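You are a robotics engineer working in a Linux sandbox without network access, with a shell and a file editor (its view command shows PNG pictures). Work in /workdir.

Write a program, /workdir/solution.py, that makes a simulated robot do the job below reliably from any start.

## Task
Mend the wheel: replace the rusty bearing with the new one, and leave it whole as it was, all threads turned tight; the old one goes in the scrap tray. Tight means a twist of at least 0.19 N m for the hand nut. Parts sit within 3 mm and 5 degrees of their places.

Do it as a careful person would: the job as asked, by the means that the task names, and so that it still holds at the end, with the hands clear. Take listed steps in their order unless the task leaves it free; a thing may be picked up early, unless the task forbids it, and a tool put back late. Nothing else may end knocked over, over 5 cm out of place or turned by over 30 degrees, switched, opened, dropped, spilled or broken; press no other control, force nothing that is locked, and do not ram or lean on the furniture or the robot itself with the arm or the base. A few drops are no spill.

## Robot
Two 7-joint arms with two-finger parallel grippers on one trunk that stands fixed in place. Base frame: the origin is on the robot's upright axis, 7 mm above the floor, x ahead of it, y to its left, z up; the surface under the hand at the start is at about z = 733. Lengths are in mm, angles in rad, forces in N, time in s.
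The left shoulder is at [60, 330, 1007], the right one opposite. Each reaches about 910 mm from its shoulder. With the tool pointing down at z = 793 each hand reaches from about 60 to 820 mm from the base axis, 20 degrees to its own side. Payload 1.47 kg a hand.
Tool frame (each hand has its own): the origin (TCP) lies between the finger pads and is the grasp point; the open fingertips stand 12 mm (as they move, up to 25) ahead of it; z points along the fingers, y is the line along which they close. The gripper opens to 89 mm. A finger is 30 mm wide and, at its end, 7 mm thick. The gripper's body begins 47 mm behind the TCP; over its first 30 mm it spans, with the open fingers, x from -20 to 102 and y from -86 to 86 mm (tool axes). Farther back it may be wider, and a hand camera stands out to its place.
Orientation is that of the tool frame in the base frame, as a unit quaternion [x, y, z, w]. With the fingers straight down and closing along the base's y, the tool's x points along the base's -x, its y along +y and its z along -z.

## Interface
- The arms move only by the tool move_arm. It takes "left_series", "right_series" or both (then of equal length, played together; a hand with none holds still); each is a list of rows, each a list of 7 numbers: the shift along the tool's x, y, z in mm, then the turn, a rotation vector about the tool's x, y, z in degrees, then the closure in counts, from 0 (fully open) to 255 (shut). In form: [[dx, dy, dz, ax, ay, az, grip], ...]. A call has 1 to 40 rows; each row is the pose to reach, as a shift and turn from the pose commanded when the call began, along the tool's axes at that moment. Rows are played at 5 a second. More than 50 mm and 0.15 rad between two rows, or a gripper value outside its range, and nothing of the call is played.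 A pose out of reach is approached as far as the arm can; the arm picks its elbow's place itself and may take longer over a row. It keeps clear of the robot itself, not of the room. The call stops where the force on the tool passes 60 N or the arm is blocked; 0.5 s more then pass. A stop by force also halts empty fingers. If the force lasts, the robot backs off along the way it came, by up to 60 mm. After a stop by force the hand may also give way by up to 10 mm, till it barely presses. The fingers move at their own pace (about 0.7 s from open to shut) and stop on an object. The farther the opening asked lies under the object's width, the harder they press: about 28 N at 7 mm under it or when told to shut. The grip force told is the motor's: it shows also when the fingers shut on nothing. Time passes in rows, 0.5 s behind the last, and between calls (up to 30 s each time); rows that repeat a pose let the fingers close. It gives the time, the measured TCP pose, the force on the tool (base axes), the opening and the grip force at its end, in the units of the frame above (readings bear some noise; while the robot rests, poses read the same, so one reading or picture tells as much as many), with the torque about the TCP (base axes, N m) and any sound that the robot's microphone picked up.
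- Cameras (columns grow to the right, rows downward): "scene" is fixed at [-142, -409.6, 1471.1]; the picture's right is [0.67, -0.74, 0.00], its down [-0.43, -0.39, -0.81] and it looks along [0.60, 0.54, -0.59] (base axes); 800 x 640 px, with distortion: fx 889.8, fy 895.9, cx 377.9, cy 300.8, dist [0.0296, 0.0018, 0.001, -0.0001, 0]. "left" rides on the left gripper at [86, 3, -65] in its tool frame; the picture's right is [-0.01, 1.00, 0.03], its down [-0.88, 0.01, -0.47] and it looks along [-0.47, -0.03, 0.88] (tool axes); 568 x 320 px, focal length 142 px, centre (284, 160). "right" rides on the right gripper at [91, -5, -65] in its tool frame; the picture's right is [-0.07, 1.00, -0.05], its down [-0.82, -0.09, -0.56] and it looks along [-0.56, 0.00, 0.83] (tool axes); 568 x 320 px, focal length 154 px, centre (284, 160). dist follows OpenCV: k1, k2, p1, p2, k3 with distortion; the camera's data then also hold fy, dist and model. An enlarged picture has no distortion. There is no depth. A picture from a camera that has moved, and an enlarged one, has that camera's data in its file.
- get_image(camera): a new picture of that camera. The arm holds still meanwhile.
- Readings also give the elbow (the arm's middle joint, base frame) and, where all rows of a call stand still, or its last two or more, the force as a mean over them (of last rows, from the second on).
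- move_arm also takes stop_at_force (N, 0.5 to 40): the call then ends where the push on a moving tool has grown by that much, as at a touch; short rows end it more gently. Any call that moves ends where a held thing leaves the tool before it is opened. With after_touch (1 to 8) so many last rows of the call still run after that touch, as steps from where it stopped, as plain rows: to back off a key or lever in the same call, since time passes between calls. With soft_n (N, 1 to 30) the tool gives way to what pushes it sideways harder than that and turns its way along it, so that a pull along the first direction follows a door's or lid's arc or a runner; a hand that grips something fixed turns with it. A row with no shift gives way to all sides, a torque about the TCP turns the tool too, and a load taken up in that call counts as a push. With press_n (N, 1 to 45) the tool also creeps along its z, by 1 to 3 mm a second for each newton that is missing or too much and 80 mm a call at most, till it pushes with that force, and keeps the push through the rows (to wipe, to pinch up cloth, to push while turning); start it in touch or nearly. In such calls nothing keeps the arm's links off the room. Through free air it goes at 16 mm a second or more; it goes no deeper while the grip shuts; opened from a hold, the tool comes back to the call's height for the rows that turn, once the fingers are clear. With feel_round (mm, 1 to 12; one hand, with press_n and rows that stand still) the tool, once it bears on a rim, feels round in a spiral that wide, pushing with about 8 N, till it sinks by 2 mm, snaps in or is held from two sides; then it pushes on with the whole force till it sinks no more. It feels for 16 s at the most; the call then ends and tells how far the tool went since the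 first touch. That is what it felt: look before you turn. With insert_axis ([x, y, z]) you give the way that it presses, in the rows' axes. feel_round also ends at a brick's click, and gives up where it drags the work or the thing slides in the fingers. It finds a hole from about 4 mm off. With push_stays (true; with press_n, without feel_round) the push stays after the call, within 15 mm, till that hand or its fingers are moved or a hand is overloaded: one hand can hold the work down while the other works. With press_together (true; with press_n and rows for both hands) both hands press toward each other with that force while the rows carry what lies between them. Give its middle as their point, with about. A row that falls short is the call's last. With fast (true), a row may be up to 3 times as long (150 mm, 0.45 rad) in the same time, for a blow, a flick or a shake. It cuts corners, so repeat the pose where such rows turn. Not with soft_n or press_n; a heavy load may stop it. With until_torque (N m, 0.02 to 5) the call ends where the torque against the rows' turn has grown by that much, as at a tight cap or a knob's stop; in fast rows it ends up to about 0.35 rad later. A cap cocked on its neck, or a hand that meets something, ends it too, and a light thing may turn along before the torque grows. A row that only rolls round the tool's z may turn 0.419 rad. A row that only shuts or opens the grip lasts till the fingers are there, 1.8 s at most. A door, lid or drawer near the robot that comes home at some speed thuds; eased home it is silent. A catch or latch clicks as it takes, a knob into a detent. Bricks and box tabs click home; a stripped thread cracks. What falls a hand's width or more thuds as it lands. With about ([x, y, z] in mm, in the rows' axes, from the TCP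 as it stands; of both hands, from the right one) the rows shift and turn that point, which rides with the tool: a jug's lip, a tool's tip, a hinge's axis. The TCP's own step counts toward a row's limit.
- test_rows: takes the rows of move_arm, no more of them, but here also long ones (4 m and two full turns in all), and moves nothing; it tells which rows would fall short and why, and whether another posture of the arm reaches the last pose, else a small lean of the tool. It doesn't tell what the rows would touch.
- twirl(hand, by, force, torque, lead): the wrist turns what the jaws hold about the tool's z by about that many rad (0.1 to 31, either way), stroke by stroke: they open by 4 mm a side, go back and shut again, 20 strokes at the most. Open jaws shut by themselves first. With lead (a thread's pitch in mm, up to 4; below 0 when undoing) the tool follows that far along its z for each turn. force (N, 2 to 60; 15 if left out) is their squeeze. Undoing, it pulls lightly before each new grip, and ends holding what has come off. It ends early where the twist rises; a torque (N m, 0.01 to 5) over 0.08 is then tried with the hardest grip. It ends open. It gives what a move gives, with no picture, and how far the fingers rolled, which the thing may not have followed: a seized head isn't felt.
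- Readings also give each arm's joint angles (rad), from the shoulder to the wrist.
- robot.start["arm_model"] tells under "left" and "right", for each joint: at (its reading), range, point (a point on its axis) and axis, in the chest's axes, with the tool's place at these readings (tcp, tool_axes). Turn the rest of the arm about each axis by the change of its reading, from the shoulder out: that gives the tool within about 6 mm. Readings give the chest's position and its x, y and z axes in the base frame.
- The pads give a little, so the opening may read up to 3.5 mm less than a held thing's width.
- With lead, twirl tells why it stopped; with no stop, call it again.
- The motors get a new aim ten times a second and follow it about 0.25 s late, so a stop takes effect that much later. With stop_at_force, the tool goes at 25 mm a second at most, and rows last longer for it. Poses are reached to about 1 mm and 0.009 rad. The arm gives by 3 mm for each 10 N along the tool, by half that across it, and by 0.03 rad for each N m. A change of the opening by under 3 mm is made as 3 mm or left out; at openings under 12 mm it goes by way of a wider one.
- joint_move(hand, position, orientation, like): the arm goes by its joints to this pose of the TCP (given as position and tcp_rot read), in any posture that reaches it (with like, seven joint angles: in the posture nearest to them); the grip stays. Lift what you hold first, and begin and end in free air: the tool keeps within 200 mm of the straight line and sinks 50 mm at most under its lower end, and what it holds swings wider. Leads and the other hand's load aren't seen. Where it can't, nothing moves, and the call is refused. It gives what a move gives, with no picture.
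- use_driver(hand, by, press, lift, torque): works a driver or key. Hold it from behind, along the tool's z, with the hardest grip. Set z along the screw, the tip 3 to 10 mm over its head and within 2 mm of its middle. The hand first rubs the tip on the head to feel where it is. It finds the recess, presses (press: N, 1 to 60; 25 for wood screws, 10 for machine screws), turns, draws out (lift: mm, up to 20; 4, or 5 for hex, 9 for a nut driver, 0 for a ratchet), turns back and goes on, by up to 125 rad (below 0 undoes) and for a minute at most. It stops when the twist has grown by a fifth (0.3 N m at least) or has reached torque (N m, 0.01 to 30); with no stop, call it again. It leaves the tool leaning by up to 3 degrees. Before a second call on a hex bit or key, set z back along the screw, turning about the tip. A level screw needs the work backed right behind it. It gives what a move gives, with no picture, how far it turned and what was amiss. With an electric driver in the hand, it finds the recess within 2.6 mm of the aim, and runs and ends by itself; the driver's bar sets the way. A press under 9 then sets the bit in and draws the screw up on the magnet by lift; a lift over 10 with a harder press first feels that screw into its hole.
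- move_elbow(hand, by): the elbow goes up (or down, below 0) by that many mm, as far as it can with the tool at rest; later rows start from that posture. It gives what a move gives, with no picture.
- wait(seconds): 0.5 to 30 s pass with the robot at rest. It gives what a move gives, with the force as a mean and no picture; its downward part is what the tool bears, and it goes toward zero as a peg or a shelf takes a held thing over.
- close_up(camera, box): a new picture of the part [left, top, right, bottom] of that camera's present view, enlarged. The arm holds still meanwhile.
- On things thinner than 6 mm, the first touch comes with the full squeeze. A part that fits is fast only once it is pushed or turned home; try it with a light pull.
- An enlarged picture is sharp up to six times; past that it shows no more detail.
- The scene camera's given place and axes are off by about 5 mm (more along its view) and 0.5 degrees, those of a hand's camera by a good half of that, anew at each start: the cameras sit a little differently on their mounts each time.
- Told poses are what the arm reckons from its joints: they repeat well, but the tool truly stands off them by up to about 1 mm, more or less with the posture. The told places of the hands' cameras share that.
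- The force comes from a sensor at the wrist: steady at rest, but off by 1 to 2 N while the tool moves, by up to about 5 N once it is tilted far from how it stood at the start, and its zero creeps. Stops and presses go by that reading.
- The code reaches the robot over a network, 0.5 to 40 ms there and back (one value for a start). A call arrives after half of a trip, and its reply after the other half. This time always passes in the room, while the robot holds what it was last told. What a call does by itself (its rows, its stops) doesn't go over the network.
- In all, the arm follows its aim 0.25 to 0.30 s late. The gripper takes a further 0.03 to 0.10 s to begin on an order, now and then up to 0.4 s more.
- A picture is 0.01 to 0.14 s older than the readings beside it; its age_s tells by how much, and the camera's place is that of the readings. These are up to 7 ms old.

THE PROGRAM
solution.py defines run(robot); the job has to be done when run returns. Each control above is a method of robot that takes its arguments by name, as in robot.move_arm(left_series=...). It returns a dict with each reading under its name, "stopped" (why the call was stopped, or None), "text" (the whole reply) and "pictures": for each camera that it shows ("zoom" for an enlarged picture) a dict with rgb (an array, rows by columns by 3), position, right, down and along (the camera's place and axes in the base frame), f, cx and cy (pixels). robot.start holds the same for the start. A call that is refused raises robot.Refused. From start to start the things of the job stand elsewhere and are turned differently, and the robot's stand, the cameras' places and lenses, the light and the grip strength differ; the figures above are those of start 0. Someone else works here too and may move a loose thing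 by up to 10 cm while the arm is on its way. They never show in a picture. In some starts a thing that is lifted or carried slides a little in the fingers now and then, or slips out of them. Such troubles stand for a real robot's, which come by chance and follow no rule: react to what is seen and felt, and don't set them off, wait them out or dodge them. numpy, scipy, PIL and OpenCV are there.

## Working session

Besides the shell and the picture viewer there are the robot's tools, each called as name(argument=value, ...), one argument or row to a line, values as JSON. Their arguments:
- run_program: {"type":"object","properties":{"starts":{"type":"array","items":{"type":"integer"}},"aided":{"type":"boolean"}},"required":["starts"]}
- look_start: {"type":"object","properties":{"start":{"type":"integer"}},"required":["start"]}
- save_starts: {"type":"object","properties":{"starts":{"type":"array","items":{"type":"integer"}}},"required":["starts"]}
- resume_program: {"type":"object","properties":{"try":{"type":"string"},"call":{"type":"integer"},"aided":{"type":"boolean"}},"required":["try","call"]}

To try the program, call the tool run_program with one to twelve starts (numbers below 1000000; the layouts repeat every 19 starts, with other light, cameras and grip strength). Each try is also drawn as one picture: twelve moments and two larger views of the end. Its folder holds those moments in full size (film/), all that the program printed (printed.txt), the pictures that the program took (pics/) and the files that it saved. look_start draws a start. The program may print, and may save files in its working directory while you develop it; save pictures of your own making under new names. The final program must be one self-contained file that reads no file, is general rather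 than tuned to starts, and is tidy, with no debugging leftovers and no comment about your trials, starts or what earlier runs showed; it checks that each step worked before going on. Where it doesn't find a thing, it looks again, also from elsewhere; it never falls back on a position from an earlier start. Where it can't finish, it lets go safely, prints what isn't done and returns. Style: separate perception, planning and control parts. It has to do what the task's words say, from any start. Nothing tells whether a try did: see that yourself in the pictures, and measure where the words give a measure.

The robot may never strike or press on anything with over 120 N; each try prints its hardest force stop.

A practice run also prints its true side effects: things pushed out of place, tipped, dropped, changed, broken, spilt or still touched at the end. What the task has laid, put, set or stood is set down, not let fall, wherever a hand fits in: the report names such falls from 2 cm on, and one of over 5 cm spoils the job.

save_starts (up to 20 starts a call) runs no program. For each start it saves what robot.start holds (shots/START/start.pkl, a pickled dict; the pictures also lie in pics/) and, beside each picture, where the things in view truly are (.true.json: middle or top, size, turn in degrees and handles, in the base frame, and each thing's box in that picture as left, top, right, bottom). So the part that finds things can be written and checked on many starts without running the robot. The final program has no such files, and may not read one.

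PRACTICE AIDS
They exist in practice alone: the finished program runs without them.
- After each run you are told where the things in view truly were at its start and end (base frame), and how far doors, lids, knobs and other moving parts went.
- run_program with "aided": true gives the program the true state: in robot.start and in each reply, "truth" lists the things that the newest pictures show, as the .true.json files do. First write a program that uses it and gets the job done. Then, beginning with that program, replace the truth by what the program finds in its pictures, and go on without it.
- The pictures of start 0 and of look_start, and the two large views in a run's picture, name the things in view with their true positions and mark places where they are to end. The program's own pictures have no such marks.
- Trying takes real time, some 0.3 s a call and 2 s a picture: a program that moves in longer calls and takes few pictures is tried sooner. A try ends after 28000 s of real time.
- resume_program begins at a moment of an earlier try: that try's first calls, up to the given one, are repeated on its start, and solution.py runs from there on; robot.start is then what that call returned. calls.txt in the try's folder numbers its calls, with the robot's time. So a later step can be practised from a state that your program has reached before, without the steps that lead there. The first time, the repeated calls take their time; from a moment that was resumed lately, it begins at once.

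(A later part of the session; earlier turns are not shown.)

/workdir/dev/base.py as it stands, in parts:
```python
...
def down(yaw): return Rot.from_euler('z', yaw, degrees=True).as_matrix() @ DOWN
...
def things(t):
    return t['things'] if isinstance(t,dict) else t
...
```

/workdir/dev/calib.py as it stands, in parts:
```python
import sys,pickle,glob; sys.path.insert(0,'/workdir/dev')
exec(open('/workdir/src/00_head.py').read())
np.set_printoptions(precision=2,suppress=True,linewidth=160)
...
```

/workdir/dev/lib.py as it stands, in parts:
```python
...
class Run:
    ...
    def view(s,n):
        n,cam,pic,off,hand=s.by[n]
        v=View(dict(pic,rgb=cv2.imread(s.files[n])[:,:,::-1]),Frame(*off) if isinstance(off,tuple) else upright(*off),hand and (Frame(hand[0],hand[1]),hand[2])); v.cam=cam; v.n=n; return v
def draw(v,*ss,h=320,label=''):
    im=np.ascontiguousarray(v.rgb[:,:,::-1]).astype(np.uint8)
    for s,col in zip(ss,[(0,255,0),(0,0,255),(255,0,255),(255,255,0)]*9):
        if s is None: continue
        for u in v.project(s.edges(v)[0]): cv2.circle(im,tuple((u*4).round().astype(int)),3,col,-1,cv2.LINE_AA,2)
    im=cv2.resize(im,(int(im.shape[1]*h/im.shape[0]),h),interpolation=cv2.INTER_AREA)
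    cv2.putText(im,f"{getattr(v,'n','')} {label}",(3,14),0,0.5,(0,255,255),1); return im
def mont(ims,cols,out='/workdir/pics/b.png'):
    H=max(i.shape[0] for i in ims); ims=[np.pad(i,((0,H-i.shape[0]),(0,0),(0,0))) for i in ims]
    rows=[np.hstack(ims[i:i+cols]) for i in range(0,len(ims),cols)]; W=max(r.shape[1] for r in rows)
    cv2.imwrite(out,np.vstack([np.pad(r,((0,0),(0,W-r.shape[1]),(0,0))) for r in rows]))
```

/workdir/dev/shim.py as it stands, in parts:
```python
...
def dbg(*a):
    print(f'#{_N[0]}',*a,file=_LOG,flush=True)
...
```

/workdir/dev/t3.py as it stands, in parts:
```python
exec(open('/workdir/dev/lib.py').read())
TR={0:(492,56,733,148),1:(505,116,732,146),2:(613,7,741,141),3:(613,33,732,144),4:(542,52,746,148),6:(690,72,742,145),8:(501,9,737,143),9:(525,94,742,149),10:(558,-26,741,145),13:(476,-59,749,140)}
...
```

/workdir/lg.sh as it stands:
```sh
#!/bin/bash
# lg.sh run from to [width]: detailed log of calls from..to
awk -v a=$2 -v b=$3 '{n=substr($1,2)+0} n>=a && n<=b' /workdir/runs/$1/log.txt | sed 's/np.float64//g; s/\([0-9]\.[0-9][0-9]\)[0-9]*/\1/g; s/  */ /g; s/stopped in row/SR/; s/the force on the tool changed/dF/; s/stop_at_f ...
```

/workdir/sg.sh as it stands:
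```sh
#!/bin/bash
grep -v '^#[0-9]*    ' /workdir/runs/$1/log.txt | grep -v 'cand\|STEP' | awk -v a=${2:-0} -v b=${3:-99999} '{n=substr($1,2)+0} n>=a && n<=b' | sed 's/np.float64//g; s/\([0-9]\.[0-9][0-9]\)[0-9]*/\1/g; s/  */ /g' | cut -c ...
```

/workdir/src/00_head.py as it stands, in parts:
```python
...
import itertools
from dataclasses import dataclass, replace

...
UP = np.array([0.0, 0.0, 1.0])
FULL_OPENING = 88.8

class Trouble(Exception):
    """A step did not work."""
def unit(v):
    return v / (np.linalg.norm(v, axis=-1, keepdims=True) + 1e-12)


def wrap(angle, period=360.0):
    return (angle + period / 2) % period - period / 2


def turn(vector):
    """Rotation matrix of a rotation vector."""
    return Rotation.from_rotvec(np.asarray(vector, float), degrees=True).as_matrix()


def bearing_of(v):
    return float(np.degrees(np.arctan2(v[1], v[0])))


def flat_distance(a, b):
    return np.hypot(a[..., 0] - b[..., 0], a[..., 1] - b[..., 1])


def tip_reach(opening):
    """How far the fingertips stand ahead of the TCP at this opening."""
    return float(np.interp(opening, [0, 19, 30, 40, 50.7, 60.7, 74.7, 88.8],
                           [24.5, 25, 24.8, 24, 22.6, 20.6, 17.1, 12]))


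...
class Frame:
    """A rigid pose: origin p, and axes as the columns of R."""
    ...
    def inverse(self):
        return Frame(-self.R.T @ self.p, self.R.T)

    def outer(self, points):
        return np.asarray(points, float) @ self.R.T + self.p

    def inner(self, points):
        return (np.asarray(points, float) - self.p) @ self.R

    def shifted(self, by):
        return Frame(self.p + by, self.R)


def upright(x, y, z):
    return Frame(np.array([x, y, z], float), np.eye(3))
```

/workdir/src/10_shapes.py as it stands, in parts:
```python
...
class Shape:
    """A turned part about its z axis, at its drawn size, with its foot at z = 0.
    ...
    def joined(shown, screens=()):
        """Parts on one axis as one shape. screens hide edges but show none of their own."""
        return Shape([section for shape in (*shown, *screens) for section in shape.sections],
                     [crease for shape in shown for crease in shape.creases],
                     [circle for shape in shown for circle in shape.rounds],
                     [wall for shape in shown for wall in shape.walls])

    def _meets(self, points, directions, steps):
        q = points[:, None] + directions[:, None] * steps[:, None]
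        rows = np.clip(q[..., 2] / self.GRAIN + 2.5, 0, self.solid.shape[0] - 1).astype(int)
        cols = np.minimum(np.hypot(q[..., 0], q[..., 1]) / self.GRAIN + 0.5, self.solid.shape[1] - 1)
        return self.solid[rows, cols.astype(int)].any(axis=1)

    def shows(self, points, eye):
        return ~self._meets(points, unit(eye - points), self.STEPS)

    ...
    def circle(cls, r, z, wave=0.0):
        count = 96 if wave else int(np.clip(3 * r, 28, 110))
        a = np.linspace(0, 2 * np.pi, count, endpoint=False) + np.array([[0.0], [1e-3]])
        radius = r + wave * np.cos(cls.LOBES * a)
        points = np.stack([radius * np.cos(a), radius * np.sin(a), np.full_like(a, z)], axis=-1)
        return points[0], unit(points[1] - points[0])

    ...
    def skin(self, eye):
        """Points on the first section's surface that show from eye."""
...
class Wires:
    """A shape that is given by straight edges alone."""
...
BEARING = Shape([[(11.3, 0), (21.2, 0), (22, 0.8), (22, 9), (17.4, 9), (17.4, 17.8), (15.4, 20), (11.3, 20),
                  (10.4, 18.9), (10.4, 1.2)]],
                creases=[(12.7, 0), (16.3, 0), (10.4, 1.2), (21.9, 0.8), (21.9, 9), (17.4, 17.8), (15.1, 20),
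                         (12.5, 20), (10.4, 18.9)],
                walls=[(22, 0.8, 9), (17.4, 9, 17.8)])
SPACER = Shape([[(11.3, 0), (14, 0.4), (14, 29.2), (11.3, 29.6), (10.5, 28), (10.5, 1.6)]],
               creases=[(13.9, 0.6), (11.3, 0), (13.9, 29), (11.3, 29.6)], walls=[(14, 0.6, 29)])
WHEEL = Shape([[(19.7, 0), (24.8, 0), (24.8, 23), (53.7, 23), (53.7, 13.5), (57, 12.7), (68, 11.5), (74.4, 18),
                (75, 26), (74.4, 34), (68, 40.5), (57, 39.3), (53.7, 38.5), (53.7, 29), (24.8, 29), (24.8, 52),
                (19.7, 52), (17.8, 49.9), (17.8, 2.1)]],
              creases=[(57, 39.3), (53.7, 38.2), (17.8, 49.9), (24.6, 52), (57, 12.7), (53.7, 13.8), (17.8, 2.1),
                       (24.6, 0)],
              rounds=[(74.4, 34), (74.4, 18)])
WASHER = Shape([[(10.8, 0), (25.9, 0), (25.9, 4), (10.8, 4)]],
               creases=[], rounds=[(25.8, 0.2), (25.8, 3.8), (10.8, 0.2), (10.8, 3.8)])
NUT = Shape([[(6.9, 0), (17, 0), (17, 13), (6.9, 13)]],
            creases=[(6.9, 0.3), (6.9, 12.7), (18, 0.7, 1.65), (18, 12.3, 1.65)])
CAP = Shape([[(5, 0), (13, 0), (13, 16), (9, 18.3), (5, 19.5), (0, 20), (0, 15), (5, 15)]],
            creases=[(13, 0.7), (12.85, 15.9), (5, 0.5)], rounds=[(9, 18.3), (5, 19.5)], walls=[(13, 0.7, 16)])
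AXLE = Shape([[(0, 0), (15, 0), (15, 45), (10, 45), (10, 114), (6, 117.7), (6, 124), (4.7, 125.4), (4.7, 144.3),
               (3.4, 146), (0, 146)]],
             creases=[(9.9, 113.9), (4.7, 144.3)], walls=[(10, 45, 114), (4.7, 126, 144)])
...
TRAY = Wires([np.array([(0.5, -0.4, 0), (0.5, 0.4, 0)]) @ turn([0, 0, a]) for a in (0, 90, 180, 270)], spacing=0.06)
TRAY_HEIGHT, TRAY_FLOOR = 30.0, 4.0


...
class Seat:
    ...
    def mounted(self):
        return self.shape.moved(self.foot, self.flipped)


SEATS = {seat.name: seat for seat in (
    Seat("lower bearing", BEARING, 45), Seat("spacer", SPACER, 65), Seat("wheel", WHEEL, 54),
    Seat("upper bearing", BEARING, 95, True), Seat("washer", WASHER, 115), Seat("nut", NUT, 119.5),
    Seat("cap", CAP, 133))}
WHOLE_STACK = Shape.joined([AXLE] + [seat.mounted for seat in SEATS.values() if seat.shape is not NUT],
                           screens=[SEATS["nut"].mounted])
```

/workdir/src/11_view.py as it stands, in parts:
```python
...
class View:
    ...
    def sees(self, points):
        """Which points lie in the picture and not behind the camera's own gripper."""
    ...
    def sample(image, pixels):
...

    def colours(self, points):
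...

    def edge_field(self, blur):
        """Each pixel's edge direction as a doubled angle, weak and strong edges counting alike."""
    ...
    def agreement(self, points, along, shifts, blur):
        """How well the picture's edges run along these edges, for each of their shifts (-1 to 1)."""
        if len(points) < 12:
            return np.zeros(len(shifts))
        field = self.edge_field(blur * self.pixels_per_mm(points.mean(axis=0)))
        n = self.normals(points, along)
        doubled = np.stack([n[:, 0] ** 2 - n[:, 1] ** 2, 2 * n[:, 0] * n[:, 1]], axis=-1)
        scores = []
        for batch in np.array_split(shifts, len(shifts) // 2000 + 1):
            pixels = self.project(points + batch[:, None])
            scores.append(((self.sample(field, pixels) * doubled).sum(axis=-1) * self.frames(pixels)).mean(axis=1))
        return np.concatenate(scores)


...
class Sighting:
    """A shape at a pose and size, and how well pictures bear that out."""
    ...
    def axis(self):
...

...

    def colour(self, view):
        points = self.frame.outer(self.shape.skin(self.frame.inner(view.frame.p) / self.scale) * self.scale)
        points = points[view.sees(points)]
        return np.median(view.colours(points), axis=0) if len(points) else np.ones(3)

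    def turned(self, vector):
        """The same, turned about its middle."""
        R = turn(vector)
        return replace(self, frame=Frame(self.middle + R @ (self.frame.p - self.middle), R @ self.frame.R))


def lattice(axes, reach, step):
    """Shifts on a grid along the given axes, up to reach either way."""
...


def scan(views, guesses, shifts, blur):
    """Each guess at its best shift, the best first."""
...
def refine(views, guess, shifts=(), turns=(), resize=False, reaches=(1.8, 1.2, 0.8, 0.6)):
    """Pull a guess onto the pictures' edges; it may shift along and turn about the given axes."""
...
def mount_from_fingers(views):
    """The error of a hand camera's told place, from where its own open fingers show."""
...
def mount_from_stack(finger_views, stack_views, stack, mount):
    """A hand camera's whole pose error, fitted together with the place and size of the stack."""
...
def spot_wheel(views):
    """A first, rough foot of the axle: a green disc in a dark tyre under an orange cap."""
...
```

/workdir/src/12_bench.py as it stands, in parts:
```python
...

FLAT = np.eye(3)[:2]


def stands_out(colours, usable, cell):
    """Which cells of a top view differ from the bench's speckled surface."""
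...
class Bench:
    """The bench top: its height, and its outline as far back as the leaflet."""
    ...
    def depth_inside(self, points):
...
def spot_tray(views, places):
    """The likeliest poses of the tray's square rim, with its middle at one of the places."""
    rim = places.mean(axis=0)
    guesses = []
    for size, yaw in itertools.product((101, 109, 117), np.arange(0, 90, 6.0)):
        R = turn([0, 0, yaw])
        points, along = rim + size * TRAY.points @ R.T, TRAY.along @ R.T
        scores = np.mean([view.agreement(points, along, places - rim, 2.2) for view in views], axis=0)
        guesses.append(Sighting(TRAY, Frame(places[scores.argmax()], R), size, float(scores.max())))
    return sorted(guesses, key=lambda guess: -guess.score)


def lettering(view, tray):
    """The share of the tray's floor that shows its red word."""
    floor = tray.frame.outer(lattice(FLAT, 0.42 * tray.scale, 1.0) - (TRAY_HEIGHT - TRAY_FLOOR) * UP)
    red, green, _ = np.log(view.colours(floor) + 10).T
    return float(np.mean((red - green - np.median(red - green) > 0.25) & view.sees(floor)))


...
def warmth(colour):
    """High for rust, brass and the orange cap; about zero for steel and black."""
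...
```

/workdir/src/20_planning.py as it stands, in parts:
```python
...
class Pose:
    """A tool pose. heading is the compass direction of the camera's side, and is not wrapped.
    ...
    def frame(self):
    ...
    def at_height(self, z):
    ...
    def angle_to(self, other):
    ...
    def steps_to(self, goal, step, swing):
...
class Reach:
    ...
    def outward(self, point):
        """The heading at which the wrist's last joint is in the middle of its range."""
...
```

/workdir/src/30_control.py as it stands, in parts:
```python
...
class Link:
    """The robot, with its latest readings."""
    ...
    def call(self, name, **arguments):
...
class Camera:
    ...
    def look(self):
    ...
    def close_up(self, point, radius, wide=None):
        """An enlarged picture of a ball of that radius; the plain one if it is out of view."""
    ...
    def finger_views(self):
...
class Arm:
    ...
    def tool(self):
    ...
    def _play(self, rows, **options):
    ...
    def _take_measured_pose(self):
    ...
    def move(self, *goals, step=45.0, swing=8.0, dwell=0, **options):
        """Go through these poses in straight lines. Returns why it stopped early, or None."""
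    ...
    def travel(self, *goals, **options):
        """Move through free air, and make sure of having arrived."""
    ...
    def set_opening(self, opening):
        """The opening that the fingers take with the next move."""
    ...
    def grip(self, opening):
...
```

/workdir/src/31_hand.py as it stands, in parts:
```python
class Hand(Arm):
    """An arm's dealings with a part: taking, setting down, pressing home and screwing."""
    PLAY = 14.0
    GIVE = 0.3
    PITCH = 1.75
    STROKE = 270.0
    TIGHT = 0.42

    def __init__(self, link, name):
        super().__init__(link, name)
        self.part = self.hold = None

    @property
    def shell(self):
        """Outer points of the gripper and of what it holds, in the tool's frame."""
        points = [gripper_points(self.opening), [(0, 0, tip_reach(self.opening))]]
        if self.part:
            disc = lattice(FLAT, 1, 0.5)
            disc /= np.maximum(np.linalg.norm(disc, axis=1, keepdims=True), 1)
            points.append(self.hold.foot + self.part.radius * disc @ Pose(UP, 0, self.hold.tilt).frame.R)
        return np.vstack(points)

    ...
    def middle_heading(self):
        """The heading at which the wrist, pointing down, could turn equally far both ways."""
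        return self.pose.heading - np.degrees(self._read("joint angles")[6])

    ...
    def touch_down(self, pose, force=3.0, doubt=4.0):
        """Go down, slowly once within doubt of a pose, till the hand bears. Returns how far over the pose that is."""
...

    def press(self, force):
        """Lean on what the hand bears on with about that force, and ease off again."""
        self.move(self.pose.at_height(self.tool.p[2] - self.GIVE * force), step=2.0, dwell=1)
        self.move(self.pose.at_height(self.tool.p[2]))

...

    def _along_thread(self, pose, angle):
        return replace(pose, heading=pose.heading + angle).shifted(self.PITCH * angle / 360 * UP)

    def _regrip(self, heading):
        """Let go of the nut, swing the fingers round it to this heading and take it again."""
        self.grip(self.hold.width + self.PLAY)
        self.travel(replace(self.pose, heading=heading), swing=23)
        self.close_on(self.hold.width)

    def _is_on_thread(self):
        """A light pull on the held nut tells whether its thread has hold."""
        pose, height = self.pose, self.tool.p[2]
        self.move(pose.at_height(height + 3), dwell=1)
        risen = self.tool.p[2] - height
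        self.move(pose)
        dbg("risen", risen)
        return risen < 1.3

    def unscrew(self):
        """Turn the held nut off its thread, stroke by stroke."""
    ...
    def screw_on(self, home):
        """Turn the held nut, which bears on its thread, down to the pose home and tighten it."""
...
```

```bash
cd /workdir; for s in 1 2 3 4 6 9 13; do echo "== $s"; n=$(grep TROUBLE runs/013_start$s/log.txt | cut -d' ' -f1 | tr -d '#'); ./lg.sh 013_start$s $((n-5)) $n 175 | grep -v "STEP\|TROUBLE"; done
```

```text
== 1
#174 held new bearing [0. 0.01 0.15] -0.3 0.76
#175 move_ l t=262.5 p=[504.5 116.3 863.8] h=-25.7 tl=0.2 F=[0.7,-0.1,0.0] Mz=0.02 o=42.0 q=[ 0.1 0.8 -0.1] {'saf': 5} 
#176 move_ l t=263.9 p=[505.1 116. 863. ] h=-25.7 tl=0.3 F=[1.8,-0.8,0.1] Mz=0.02 o=42.0 q=[ 0.1 0.8 -0.1] {'saf': 5} ['SR 4 (left hand): dF']
#176 put on upper bearing 2.21 [ 1.8 -0.8 0.1]
#177 move_ l t=265.0 p=[505.1 116. 863. ] h=-25.7 tl=0.3 F=[0.0,1.5,5.0] Mz=0.03 o=42.0 q=[ 0.1 0.8 -0.1] 
#178 move_ l t=265.8 p=[505.1 116. 863. ] h=-25.7 tl=0.3 F=[2.7,0.1,0.1] Mz=0.04 o=42.0 q=[ 0.1 0.8 -0.1] 
#178 pressed 2.21 [2.7 0.1 0.1]
== 2
#167 held new bearing [ 1.05 0.2 -0.21] -0.0 0.83
#168 move_ l t=245.6 p=[612.6 7. 871.7] h=-30.2 tl=-0.1 F=[-1.9,0.8,1.9] Mz=0.0 o=41.2 q=[ 0.3 1.1 -0.2] {'saf': 5} 
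#169 move_ l t=247.2 p=[612.5 6.8 869.6] h=-30.2 tl=-0.1 F=[0.2,-0.1,0.1] Mz=0.0 o=41.2 q=[ 0.3 1.1 -0.2] {'saf': 5} ['SR 6 (left hand): dF']
#169 put on upper bearing 2.75 [ 0.2 -0.1 0.1]
#170 move_ l t=248.3 p=[612.3 6.6 869.6] h=-30.3 tl=0.1 F=[-1.8,1.0,4.3] Mz=0.0 o=41.2 q=[ 0.3 1.1 -0.2] 
#171 move_ l t=249.0 p=[612.3 6.5 869.6] h=-30.3 tl=0.1 F=[0.5,0.0,0.0] Mz=0.01 o=41.2 q=[ 0.3 1.1 -0.2] 
#171 pressed 2.75 [0.5 0. 0. ]
== 3
#184 move_ l t=263.5 p=[609.8 35.8 800.4] h=-28.4 tl=39.8 F=[-1.7,2.0,-0.4] Mz=-0.01 o=40.8 q=[-1. -0.4 1.1] 
#185 move_ l t=266.8 p=[609.6 35.1 905.3] h=-28.1 tl=39.9 F=[-0.5,0.1,-1.7] Mz=0.01 o=40.8 q=[-0.9 0. 0.8] 
#186 move_ l t=268.9 p=[514.6 100.5 856.5] h=-6.9 tl=40.2 F=[-0.3,-0.4,-1.3] Mz=0.05 o=40.8 q=[-1.8 0.2 2. ] 
#187 tray [596.7 40.18 762.3 ] 98.03 0.54
#188 move_ l t=272.3 p=[592.7 43. 797.8] h=-28.4 tl=39.9 F=[-2.9,1.4,-0.5] Mz=0.05 o=40.8 q=[-0.9 -0.4 1. ] 
#189 move_ l t=273.5 p=[593.1 43.4 791.3] h=-28.3 tl=39.8 F=[-1.0,0.8,-0.9] Mz=0.04 o=40.8 q=[-0.9 -0.5 1. ] {'saf': 3.0} ['SR 1 (left hand): dF']
#189 set down rusty bearing [596.7 40.18 736.3 ] -28.38 -13.21 rise 30.52
== 4
#170 move_ l t=239.3 p=[538.1 53.7 816.8] h=-29.8 tl=40.0 F=[-0.2,-0.1,0.1] Mz=0.02 o=56.7 q=[-0.2 -0.4 0.2] {'saf': 5} 
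#171 move_ l t=240.9 p=[538.3 53.7 816.5] h=-29.8 tl=39.6 F=[-0.7,0.1,0.2] Mz=0.12 o=43.1 q=[-0.2 -0.4 0.2] 
#172 move_ l t=244.3 p=[538.1 52.9 923.2] h=-29.8 tl=39.6 F=[-1.1,-0.2,-1.1] Mz=0.05 o=43.1 q=[-0.2 -0.1 0.2] 
#173 move_ l t=247.3 p=[405.4 28. 871.5] h=-81.4 tl=40.2 F=[-0.5,-0.1,-0.9] Mz=0.06 o=43.1 q=[ 1.3 0.5 -2. ] 
#174 tray [524.12 43.53 776.4 ] 100.03 0.37
#175 move_ l t=252.0 p=[520. 48.5 878.5] h=-31.2 tl=39.4 F=[-0.9,0.5,-0.5] Mz=0.05 o=43.7 q=[ 0.2 -0.2 -0.2] ['SR 13 (left hand): the force on the tool passed its limit at 136
== 6
#41 seat cap -0.31 0.91 warmth 1.53
#42 move_ l t=53.8 p=[689.7 72.9 923. ] h=-22.0 tl=0.1 F=[0.2,0.0,0.0] Mz=0.0 o=39.7 q=[-0.2 1.4 0.1] 
#43 move_ l t=55.3 p=[689.9 72.5 899.9] h=-22.0 tl=0.1 F=[0.3,0.1,0.2] Mz=0.0 o=39.7 q=[-0.2 1.3 0.1] {'saf': 5} 
#44 move_ l t=56.2 p=[689.9 72.5 900.2] h=-22.5 tl=0.1 F=[0.2,0.1,0.5] Mz=0.01 o=24.9 q=[-0.2 1.3 0.1] ['heard: pop']
#45 move_ l t=58.1 p=[689.7 72.2 920.9] h=-22.5 tl=0.0 F=[0.2,-0.4,-0.1] Mz=-0.01 o=24.9 q=[-0.2 1.4 0.1] 
#46 move_ l t=62.6 p=[579.4 10.9 844.3] h=-131.3 tl=0.1 F=[0.0,0.1,-0.4] Mz=0.01 o=0.0 q=[-0.4 1. -1.5] ['SR 18 (left hand): the held thing left the tool']
== 9
#201 move_ l t=297.1 p=[556.5 -10.7 773.7] h=-34.2 tl=40.1 F=[0.0,-0.1,0.1] Mz=0.03 o=43.7 q=[ 2.3 0.1 -2. ] {'saf': 3.0} ['SR 4 (left hand): dF']
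#201 set down rusty bearing [559.84 -12.76 745.9 ] -34.42 4.41 rise 1.98
#202 move_ l t=298.0 p=[556.5 -10.7 773.7] h=-34.2 tl=40.1 F=[-0.3,0.2,0.1] Mz=0.02 o=58.0 q=[ 2.3 0.1 -2. ] 
#203 move_ l t=299.4 p=[556.8 -10. 818.5] h=-34.2 tl=40.1 F=[0.0,-0.2,0.0] Mz=0.03 o=58.0 q=[ 2.1 -0. -1.9] 
#204 move_ l t=301.0 p=[436.3 -37.6 823.3] h=-34.6 tl=40.1 F=[-0.3,0.7,0.0] Mz=-0.02 o=88.8 q=[ 2.5 0. -2. ] 
#206 loose new bearing [433.76 -30.77 751.85] [-4.72 10.06 0.48] 1.0 0.05 warmth 0.16
== 13
#131 move_ r t=182.4 p=[475.3 -59.2 899.5] h=41.3 tl=0.3 F=[0.6,-0.2,0.4] Mz=0.0 o=34.4 q=[-0. 0.9 -0.1] 
#132 move_ r t=184.0 p=[475.3 -59.4 899.5] h=153.5 tl=0.1 F=[0.4,-0.2,0.0] Mz=-0.01 o=34.4 q=[-0.1 0.9 -2.1] 
#133 move_ r t=185.0 p=[474.7 -58.5 902.3] h=153.4 tl=0.1 F=[0.1,0.0,-0.7] Mz=0.0 o=34.4 q=[-0.1 0.9 -2.1] 
#134 move_ r t=185.8 p=[475.2 -58.8 900. ] h=153.4 tl=0.1 F=[0.3,-0.1,-0.6] Mz=-0.01 o=34.4 q=[-0.1 0.9 -2.1] 
#134 risen 2.79
#135 move_ r t=187.0 p=[474.5 -59. 919.5] h=153.3 tl=0.1 F=[0.0,0.1,-0.6] Mz=-0.01 o=34.4 q=[-0. 1. -2.1] 
#136 move_ r t=188.9 p=[413. -18.1 922.3] h=117.9 tl=-0.5 F=[-0.1,-0.1,0.0] Mz=0.0 o=0.0 q=[-0. 1. -1.3] ['SR 6 (right hand): the held thing left the tool']
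```

```bash
cd /workdir && python -c "
exec(open('dev/lib.py').read())
ims=[]
for s in (6,13,9):
    r=Run(f'013_start{s}'); ns=[m[0] for m in r.meta][-4:]
    ims+=[draw(r.view(n),h=250) for n in (ns[1] if s==13 else ns[0],ns[2],ns[3])]
mont(ims,3)
"; grep -c . runs/013_start8/log.txt; tail -1 runs/013_start8/log.txt; ./sg.sh 013_start8 150 | grep -v risen
```

```text
471
#466 real 720.8015658855438 cpu 18.098780313
#154 loose new bearing [ 298.35 -111.27 746.43] [-0.25 -0.14 -0.18] 1.0 0.87 warmth -0.0
#154 pick new bearing 42.54 18.0
#159 held new bearing [ 0.73 -0.11 -0.26] -0.1 0.85
#166 offered [0.41 0.92 0.56] 0.84
#176 held new bearing [-0.21 0.24 0.38] -0.1 0.81
#178 put on upper bearing 0.13 [ 0.1 -0.1 -0.3]
#180 pressed 0.13 [ 0.1 -0.1 -0.1]
#185 seat upper bearing -0.82 0.91 warmth -0.31
#188 loose washer [341.85 48.38 738.81] [ 0.65 -0.5 0. ] 0.99 0.91 warmth 0.0
#188 pick washer 35.02 16.76
#195 held washer [-0.32 0.42 1.07] 0.5 0.71
#199 held washer [0.02 0.48 0.52] 0.1 0.7
#201 put on washer -0.14 [-0.3 -0.4 0.4]
#203 pressed -0.04 [-0.1 0. 0.3]
#208 seat washer -1.66 0.53 warmth 0.0
#211 loose nut [391.44 -91.08 743.1 ] [0.24 0.04 0. ] 0.99 0.71 warmth 0.1
#211 pick nut -121.87 16.92
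#216 held nut [0.11 0.19 0.51] -1.2 0.6
#221 held nut [-0.32 0.16 -0.44] -0.5 0.63
#223 put on nut 8.86 [-0.3 0.1 0.1]
#439 tight 0.49
#444 seat nut -0.22 0.79 warmth 0.06
#447 loose cap [380.75 -20.93 746.43] [-0.44 0.19 0. ] 0.99 0.98 warmth 1.86
#447 pick cap -147.57 16.46
#452 held cap [-0.27 0.21 0.33] -0.0 0.88
#456 held cap [-0.3 0.3 0.55] -0.0 0.66
#458 put on cap 1.39 [-0.1 -0.2 0.5]
#460 pressed 1.39 [1.2 0. 0.5]
#465 seat cap 1.58 0.9 warmth 1.74
#466 real 720.80 cpu 18.09
```

View /workdir/pics/b.png

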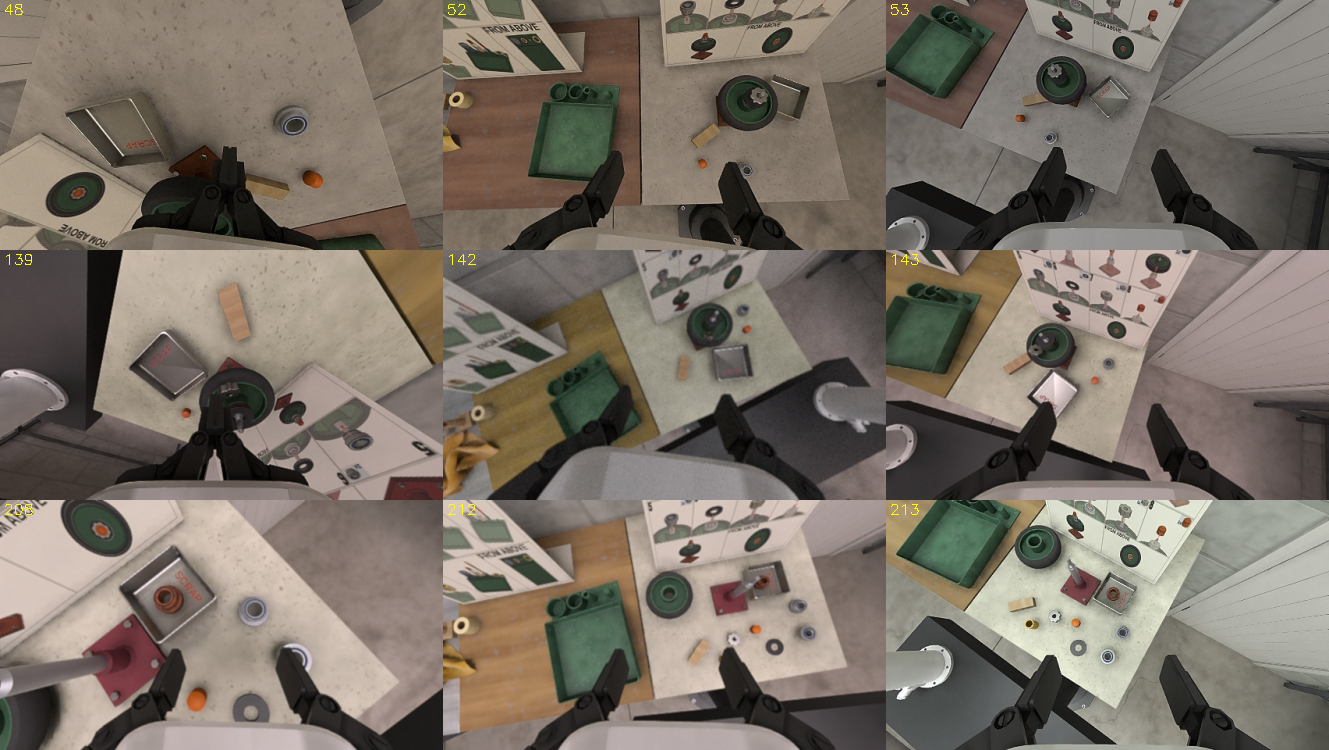

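```bash
cd /workdir && cat > solution.py <<'EOF'
def run(robot):
    def show(r,l): print(l,r['left_position'],r['left_ft_force'],(r['stopped'] or '')[:30],[x for x in r['text'].split('\n') if 'heard' in x])
    def truth():
        r=robot.get_image(camera='left'); print([(t['name'],t.get('middle')) for t in r['truth'] if 'ea' in t['name'] or 'wheel' in t['name']] if isinstance(r['truth'],list) and 'name' in r['truth'][0] else str(r['truth'])[:600])
    truth()
    for i in range(9):
        show(robot.move_arm(left_series=[[0,0,2,0,0,0,255]]),i)
    truth()
    robot.move_arm(left_series=[[0,0,-15,0,0,0,255]])
    robot.move_arm(left_series=[[0,0,0,0,0,0,0]])
    robot.move_arm(left_series=[[0,0,-45,0,0,0,0]])
    truth()
EOF
```

```text
(no output)
```

resume_program(
  try="013_start1",
  call=176,
  aided=true,
)

```text
start 1: the program crashed; ended at 264 s after 1 calls; force stops 0; side effects: hub inner is still touched; picture: runs/014_start1/film.png
truly, at the start (base frame, mm): tyred wheel middle [505.0, 116.0, 810.0], turned -96.0 degrees; bearing middle [361.0, -77.0, 742.0], turned 98.0 degrees; thrust washer middle [505.0, 116.0, 846.0], turned -96.0 degrees; hand nut middle [505.0, 116.0, 855.0], turned -96.0 degrees; axle cap middle [505.0, 116.0, 871.0], turned -96.0 degrees; rusty bearing middle [505.0, 116.0, 834.0], turned -96.0 degrees; scrap tray top [464.0, -34.0, 736.0], turned 1.0 degrees; scrap tray middle [464.0, -34.0, 748.0], turned 1.0 degrees; wood block middle [385.0, 271.0, 739.0], turned -148.0 degrees; leaflet middle [747.0, 55.0, 882.0], turned -90.0 degrees
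truly, at the end (base frame, mm): 
Traceback (most recent call last):
  File "solution.py", line 5, in run
    truth()
    ~~~~~^^
  File "solution.py", line 4, in truth
    r=robot.get_image(camera='left'); print([(t['name'],t.get('middle')) for t in r['truth'] if 'ea' in t['name'] or 'wheel' in t['name']] if isinstance(r['truth'],list) and 'name' in r['truth'][0] else str(r['truth'])[:600])
                                                                                                                                                                                        ~~~~~~~~~~^^^
IndexError: list index out of range
```

```bash
cd /workdir && cat > solution.py <<'EOF'
def run(robot):
    def show(r,l): print(l,r['left_position'],r['left_ft_force'],(r['stopped'] or '')[:30],[x for x in r['text'].split('\n') if 'heard' in x])
    robot.close_up(camera='left',box=[204,150,364,250])
    for i in range(9):
        show(robot.move_arm(left_series=[[0,0,2,0,0,0,255]]),i)
    robot.close_up(camera='left',box=[204,150,364,250])
EOF
```

```text
(no output)
```

resume_program(
  try="013_start1",
  call=176,
)

```text
start 1: the program ran to its end; ended at 271 s after 11 calls; force stops 0; side effects: hub inner is still touched; picture: runs/015_start1/film.png
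truly, at the start (base frame, mm): tyred wheel middle [505.0, 116.0, 810.0], turned -96.0 degrees; bearing middle [361.0, -77.0, 742.0], turned 98.0 degrees; thrust washer middle [505.0, 116.0, 846.0], turned -96.0 degrees; hand nut middle [505.0, 116.0, 855.0], turned -96.0 degrees; axle cap middle [505.0, 116.0, 871.0], turned -96.0 degrees; rusty bearing middle [505.0, 116.0, 834.0], turned -96.0 degrees; scrap tray top [464.0, -34.0, 736.0], turned 1.0 degrees; scrap tray middle [464.0, -34.0, 748.0], turned 1.0 degrees; wood block middle [385.0, 271.0, 739.0], turned -148.0 degrees; leaflet middle [747.0, 55.0, 882.0], turned -90.0 degrees
truly, at the end (base frame, mm): 
0 [504.9, 116.0, 863.1] [2.0, 0.7, 1.9]  []
1 [504.9, 115.9, 863.0] [0.4, 1.9, 5.8]  []
2 [504.9, 115.9, 862.7] [-2.9, 2.2, 9.7]  []
3 [505.1, 115.8, 860.7] [-2.9, 2.6, 10.3]  []
4 [505.1, 115.8, 860.7] [-2.1, 2.6, 12.6]  []
5 [505.1, 115.8, 860.7] [-3.9, 3.2, 16.7]  []
6 [505.1, 115.8, 860.7] [-6.1, 4.3, 20.8]  []
7 [505.1, 115.8, 860.7] [-8.2, 5.2, 24.5]  []
8 [505.1, 115.8, 860.7] [-9.9, 6.1, 28.4]  []
```

```bash
cd /workdir && grep -h -o "heard: [a-z ,]*" runs/013_*/log.txt | sort | uniq -c; ./lg.sh 013_start8 457 460 150; grep -h "seat upper" runs/013_*/log.txt | awk '{printf "%s/%s ", $6,$8}'; echo; grep -h "risen" runs/013_start[1238]/log.txt | awk '{printf "%.1f ", $3}'; python -c "
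exec(open('dev/lib.py').read())
r=Run('013_start9'); v=r.view(208)
foot=np.array([525,94,742.]); R=turn([0,0,3])
W=Wires([np.array(s)@turn([0,0,a]) for a in (0,90,180,270) for s in ([(50,-50,0),(50,50,0)],[(50,-50,10),(50,50,10)],[(37,37,10),(37,37,16)])],2)
im=draw(v,Sighting(W,Frame(foot,R),.99))[140:300,60:260]
r=Run('011_start0'); ims=[cv2.resize(im,None,fx=2,fy=2,interpolation=cv2.INTER_CUBIC)]+[draw(r.view(n)) for n in (67,254)]
mont(ims,3)
"
```

```text
      8 heard: pop
#457 move_ l t=554.1 p=[500. 8.9 895.8] h=-36.1 tl=0.2 F=[1.4,-0.6,-0.6] Mz=0.01 o=24.5 q=[ 0. 1. -0.] {'saf': 5} 
#458 move_ l t=555.8 p=[500.4 8.6 893.3] h=-36.3 tl=0.1 F=[-0.1,-0.2,0.5] Mz=0.01 o=24.5 q=[ 0. 1. -0.] {'saf': 5} ['SR 6 (left hand): dF']
#458 put on cap 1.39 [-0.1 -0.2 0.5]
#459 move_ l t=557.4 p=[500.6 8.6 893.1] h=-36.1 tl=0.3 F=[-3.0,3.0,11.3] Mz=0.02 o=24.5 q=[ 0. 1. -0.] 
#460 move_ l t=558.2 p=[500.2 8.8 893.3] h=-36.1 tl=0.2 F=[1.2,0.0,0.5] Mz=0.01 o=24.5 q=[ 0. 1. -0.] 
#460 pressed 1.39 [1.2 0. 0.5]
0.96/0.35 0.96/0.27 0.89/-0.13 0.93/-0.26 0.96/0.52 0.91/-0.31 0.91/-0.16 
0.0 0.0 0.0 0.0 0.0 0.0 0.0 2.7 0.0 0.0 0.1 0.0 0.0 0.0 2.4 0.0 0.0 0.0 0.0 0.0 0.0 0.0 0.0 2.6 0.0 0.0 0.0 0.0 0.0 0.0 0.0 2.8 0.0 
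```

View /workdir/pics/b.png

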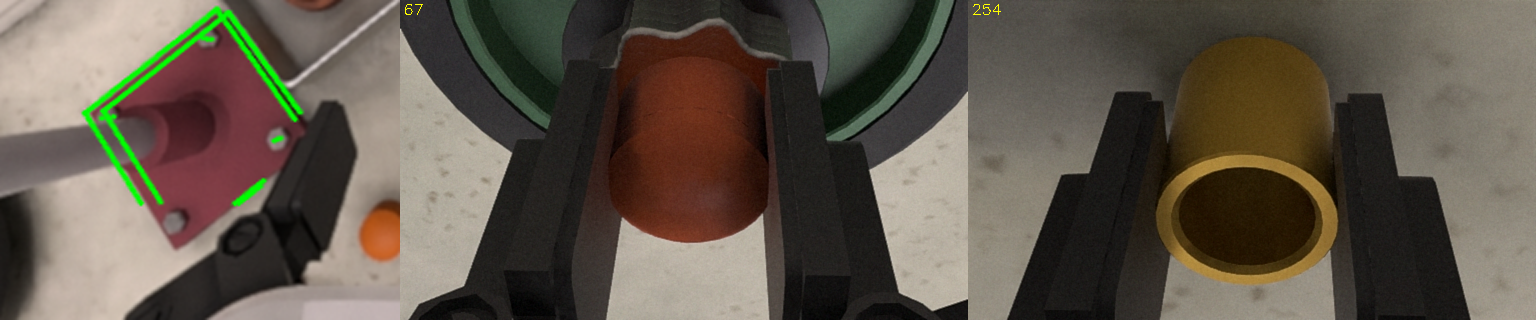

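```bash
cd /workdir && python - <<'EOF'
p='src/00_head.py'; s=open(p).read()
s=s.replace("from dataclasses import dataclass, replace","from dataclasses import dataclass, field, replace\nfrom functools import cache, cached_property")
s=s.replace("FULL_OPENING = 88.8","FLAT = np.eye(3)[:2]\nFULL_OPENING = 88.8")
open(p,'w').write(s)

p='src/10_shapes.py'; s=open(p).read()
s=s.replace('''    def _meets(self,''','''    @cached_property
    def hull(self):
        return np.vstack([self.circle(r, z)[0] for section in self.sections for r, z in section])

    @cached_property
    def _gaps(self):
        return ndimage.distance_transform_edt(~np.pad(self.solid, (0, 160)), self.GRAIN) - 0.5

    def gap(self, points):
        """How far these points are from the part, up to some 40 mm."""
        cells = np.array([points[:, 2] + 0.5, np.hypot(points[:, 0], points[:, 1])]) / self.GRAIN
        return ndimage.map_coordinates(self._gaps, cells, order=0, mode="nearest")

    def _meets(self,''')
s=s.rstrip('\n')+'''


@cache
def built_up(names):
    """The axle with the parts of these seats on it."""
    return Shape.joined([AXLE] + [SEATS[name].mounted for name in names])


'''
open(p,'w').write(s)

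p='src/11_view.py'; s=open(p).read()
a=s.index("    def colour(self, view):"); b=s.index("    def turned(self, vector):")
s=s[:a]+'''    def warmth(self, view):
        """High for rust, brass and the orange cap; about zero for steel and black."""
        points = self.frame.outer(self.shape.skin(self.frame.inner(view.frame.p) / self.scale) * self.scale)
        points = points[view.sees(points)]
        if not len(points):
            return 0.0
        red, _, blue = np.log(view.colours(points) + 5).T
        return float(np.percentile(red - blue, 75))

'''+s[b:]
s=s.replace('''        field = self.edge_field(blur''','''        if len(shifts) > 400 and len(points) > 120:
            points, along = points[::len(points) // 60], along[::len(points) // 60]
        field = self.edge_field(blur''').replace("field = self.edge_field(blur","edges = self.edge_field(blur").replace("self.sample(field, pixels)","self.sample(edges, pixels)")
open(p,'w').write(s)

p='src/12_bench.py'; s=open(p).read()
s=s.replace("FLAT = np.eye(3)[:2]\n\n\n","")
a=s.index("def lettering(")
s=s[:a].replace("    return sorted(guesses, key=lambda guess: -guess.score)","    return best_of(guesses)").replace("The likeliest poses of","The likeliest pose of")+'''def best_of(sightings):
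    return max(sightings, key=lambda sighting: sighting.score)


def poses_about(shape, scale, middle, leans):
    """A part with its middle at a point and its axis leaning by each of these angles, all round."""
    turns = [turn(way * UP) @ turn([0, lean, 0]) @ turn(spin * UP)
             for lean in leans if lean <= 90 or shape in (CAP, BEARING)
             for way in np.linspace(0, 360, int(20 * np.sin(np.radians(lean))) + 1, endpoint=False)
             for spin in ((0, 11, 22, 34) if shape is NUT else (0,))]
    return [Sighting(shape, Frame(middle - R[:, 2] * scale * shape.height / 2, R), scale) for R in turns]


def find_standing(views, shape, scale, spot, reach):
    """The best fit of a part that stands on either end within reach of a spot."""
    guesses = poses_about(shape, scale, spot + scale * shape.height / 2 * UP, (0, 180))
    guesses = scan(views, guesses, lattice(FLAT, reach, 2.0), 1.1)[:3]
    guesses = scan(views, guesses, lattice(FLAT, 4, 1.0), 0.7)
    return best_of(refine(views, guess, FLAT, [UP]) for guess in guesses)


def find_fallen(views, shape, scale, middle, reach):
    """The best fit of a part that lies in any way within reach of a point. It takes two views or more."""
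    shifts = (lattice(FLAT, reach, 3.0)[:, None] + lattice([UP], 9, 3.0)).reshape(-1, 3)
    guesses = scan(views, poses_about(shape, scale, middle, range(0, 181, 18)), shifts, 1.5)[:12]
    guesses = scan(views, guesses, lattice(np.eye(3), 3, 1.0), 0.9)[:4]
    return best_of(refine(views, guess, np.eye(3), np.eye(3), reaches=(2.5, 1.8, 1.2, 0.8)) for guess in guesses)


def find_on_axle(view, stack, name, below):
    """The fit of the topmost part on the axle; its frame is as far off the stack's as the part is off its seat."""
    seat = SEATS[name]
    shape = Shape.joined([seat.mounted], screens=[built_up(below)])
    guesses = [replace(stack, shape=shape).turned(a * UP) for a in (range(0, 45, 5) if seat.shape is NUT else [0])]
    turns = [UP] * (seat.shape is NUT)
    if seat.shape is WASHER:
        return refine([view], scan([view], guesses, lattice(FLAT, 6, 1.0), 0.7)[0], FLAT)
    guess = scan([view], guesses, np.arange(-2, AXLE.height - seat.foot, 0.5)[:, None] * UP, 0.7)[0]
    found = refine([view], guess, [UP], turns, reaches=(1.2, 0.8, 0.6))
    return found if found.score > 0.6 else refine([view], found, np.eye(3), np.eye(3))


def find_in_hand(view, guess):
    """The fit of a held part where it was gripped, and its best fit anywhere between the pads."""
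    x, y, z = view.hand[0].R.T
    slid = scan([view], [guess.turned(a * y) for a in range(-18, 19, 6)], lattice([x, z], 9, 1.0), 0.7)[0]
    return refine([view], guess, [x, y, z], reaches=(0.8, 0.6)), refine([view], slid, [x, y, z], [y])


'''
open(p,'w').write(s)
EOF
cat > src/21_site.py <<'EOF'
def upward(tilt):
    """The upward direction in the frame of a tool at this tilt."""
    return Pose(UP, 0, tilt).frame.R[2]


@dataclass(frozen=True)
class Hold:
    """How a part sits in the fingers, and what that grip is good for.

    foot is the middle of its underside in the tool's frame, tilt the tool's tilt for setting it down,
    and play by how much more than the part's width the fingers open.
    """
    use: str
    foot: np.ndarray
    tilt: float
    width: float
    play: float = 14.0

    @staticmethod
    def by_tips(use, width, tips, tilt=0.0):
        """The hold that has the fingers' lowest point at this height over the part's underside."""
        return Hold(use, np.array([-15.0 * np.sign(tilt), 0, tip_reach(width)]) - tips * upward(tilt), tilt, width)

    def pose(self, spot, heading):
        return Pose(spot - Pose(spot, heading, self.tilt).frame.R @ self.foot, heading, self.tilt)


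# Width, fingertip height and tilt of each grip. The lower bearing is taken aslant, so that the
# axle's tip passes in front of the palm. The last two leave the lower end free for the other hand.
GRIPS = {"cap": (26, 3.5, 0), "nut": (37, 3, 0), "washer": (51.5, -1, 0), "upper bearing": (43.7, 12.7, 0),
         "wheel": (49.6, 33, 0), "spacer": (28, 15.5, 0), "lower bearing": (43.7, -2, 40),
         "bearing's body": (34.8, 11, 0), "cap's rim": (26, 13.5, 0)}
# Radius, lower end and upper end of the wall by which a fallen part can be gripped.
WALLS = {CAP: (13, 0, 16), NUT: (19, 0, 13), WASHER: (25.8, 0, 4), BEARING: (21.9, 0, 9), SPACER: (14, 0, 29.6),
         WHEEL: (24.8, 29, 52)}


def gripper_points(opening):
    """Points on the outside of the gripper, in its own frame."""
    half, tip = opening / 2, tip_reach(opening)
    rings = [((-15, -7, 0, 7, 15), (half, half + 7), (tip,)), ((-15, 0, 15), (half, half + 7), (tip - 12,)),
             ((-15, 15), (half, half + 13), (tip - 25, tip - 40)), ((-14, 14), (half + 25,), (tip - 48,)),
             ((-20, 20), (10, 35, 62 + 0.27 * opening), (-47, -77)), ((70, 110), (22,), (-50,)),
             ((-70,), (30,), (-100,)), ((-45, 45), (25,), (-130, -180))]
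    return np.array([(x, side * y, z) for ring in rings for x, y, z in itertools.product(*ring) for side in (-1, 1)])


@dataclass(eq=False)
class Part:
    """A part of the wheel, where it was last seen or put, and the poses at which gripping it has failed."""
    name: str
    seen: Sighting
    missed: list = field(default_factory=list)

    @property
    def hull(self):
        return self.seen.frame.outer(self.seen.shape.hull * self.seen.scale)

    @property
    def radius(self):
        return flat_distance(self.hull, self.seen.middle).max()

    @property
    def height(self):
        return np.ptp(self.hull[:, 2])

    @property
    def foot(self):
        return np.array([*self.seen.middle[:2], self.hull[:, 2].min()])

    @property
    def flipped(self):
        return self.seen.axis[2] < 0 and self.seen.shape in (CAP, BEARING)

    def distrust(self, pose):
        return 10 * sum(np.trace(pose.frame.R @ other.frame.R.T) > 2.8 for other in self.missed)


class Obstacles:
    """What the hand must keep off. Posts are upright cylinders: x, y, top and radius."""
    LEAFLET_LEAN = np.radians(15)

    def __init__(self, site, but=None, near=None):
        def nearby(posts):
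            posts = np.reshape(posts, (-1, 4))
            return posts if near is None else posts[flat_distance(posts, near) < 150]

        self.foot, self.scale, self.leaflet = site.stack.frame.p, site.scale, site.bench.sides[-1]
        self.stack = built_up(tuple(site.mounted))
        plate = site.on_axle(11) + lattice([side[0] for side in site.bench.sides[:2]], 42, 14) * site.scale
        rim = site.tray.frame.outer(np.clip(TRAY.points * 1.25, -0.5, 0.5) * site.tray.scale)
        self.known = nearby([(*point, 8) for point in plate] + [(*point, 3) for point in rim] + [
            (*(part.foot + part.height * UP), part.radius) for part in site.loose if part is not but])
        self.unknown = nearby([(*point[:2], site.bench.z + 34, 0) for point in site.clutter])

    @staticmethod
    def _gap_to_posts(points, posts):
        beside = flat_distance(points[:, None], posts) - posts[:, 3]
        return np.maximum(beside, points[:, 2:] - posts[:, 2]).min(initial=99)

    def gap(self, points):
        """The least gap between these points and the stack, the leaflet and the other known things."""
        offsets, (normal, distance) = points - self.foot, self.leaflet
        leaflet = (distance - offsets @ normal) * np.cos(self.LEAFLET_LEAN) + offsets[:, 2] * np.sin(self.LEAFLET_LEAN)
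        return min(self._gap_to_posts(points, self.known), leaflet.min(), self.stack.gap(offsets / self.scale).min())

    def doubt(self, points):
        """Grows from 0 to 10 as the points come near places that may be covered."""
        return 6 - np.clip(self._gap_to_posts(points, self.unknown), -8, 12) / 2


class Site:
    """All that is known of the bench: what is on the axle, what lies about, and where there is room."""

    def __init__(self, bench, stack):
        self.bench, self.stack = bench, stack
        self.mounted = {name: Part(name, self.seated(seat)) for name, seat in SEATS.items()}
        self.loose = []
        self.tray = None
        self.clutter = np.zeros((0, 3))

    @property
    def scale(self):
        return self.stack.scale

    @property
    def girth(self):
        return built_up(tuple(self.mounted)).radius * self.scale

    @property
    def tray_floor(self):
        return self.tray.frame.p - (TRAY_HEIGHT - TRAY_FLOOR) * UP

    def on_axle(self, height):
        return self.stack.frame.p + height * self.scale * UP

    def seated(self, seat):
        sighting = Sighting(seat.shape, upright(*self.on_axle(seat.foot)), self.scale)
        return sighting.turned([180 * seat.flipped, 0, 0])

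    def hold_for(self, use, on_bench):
        width, tips, tilt = GRIPS[use]
        return Hold.by_tips(use, width * self.scale, (max(tips, 0.4) if on_bench else tips) * self.scale, tilt)

    def depth_in_tray(self, points):
        return self.tray.scale / 2 - np.abs(self.tray.frame.inner(points)[..., :2]).max(axis=-1)

    def stands_free(self, part):
        """Whether a part stands on one end on the open bench."""
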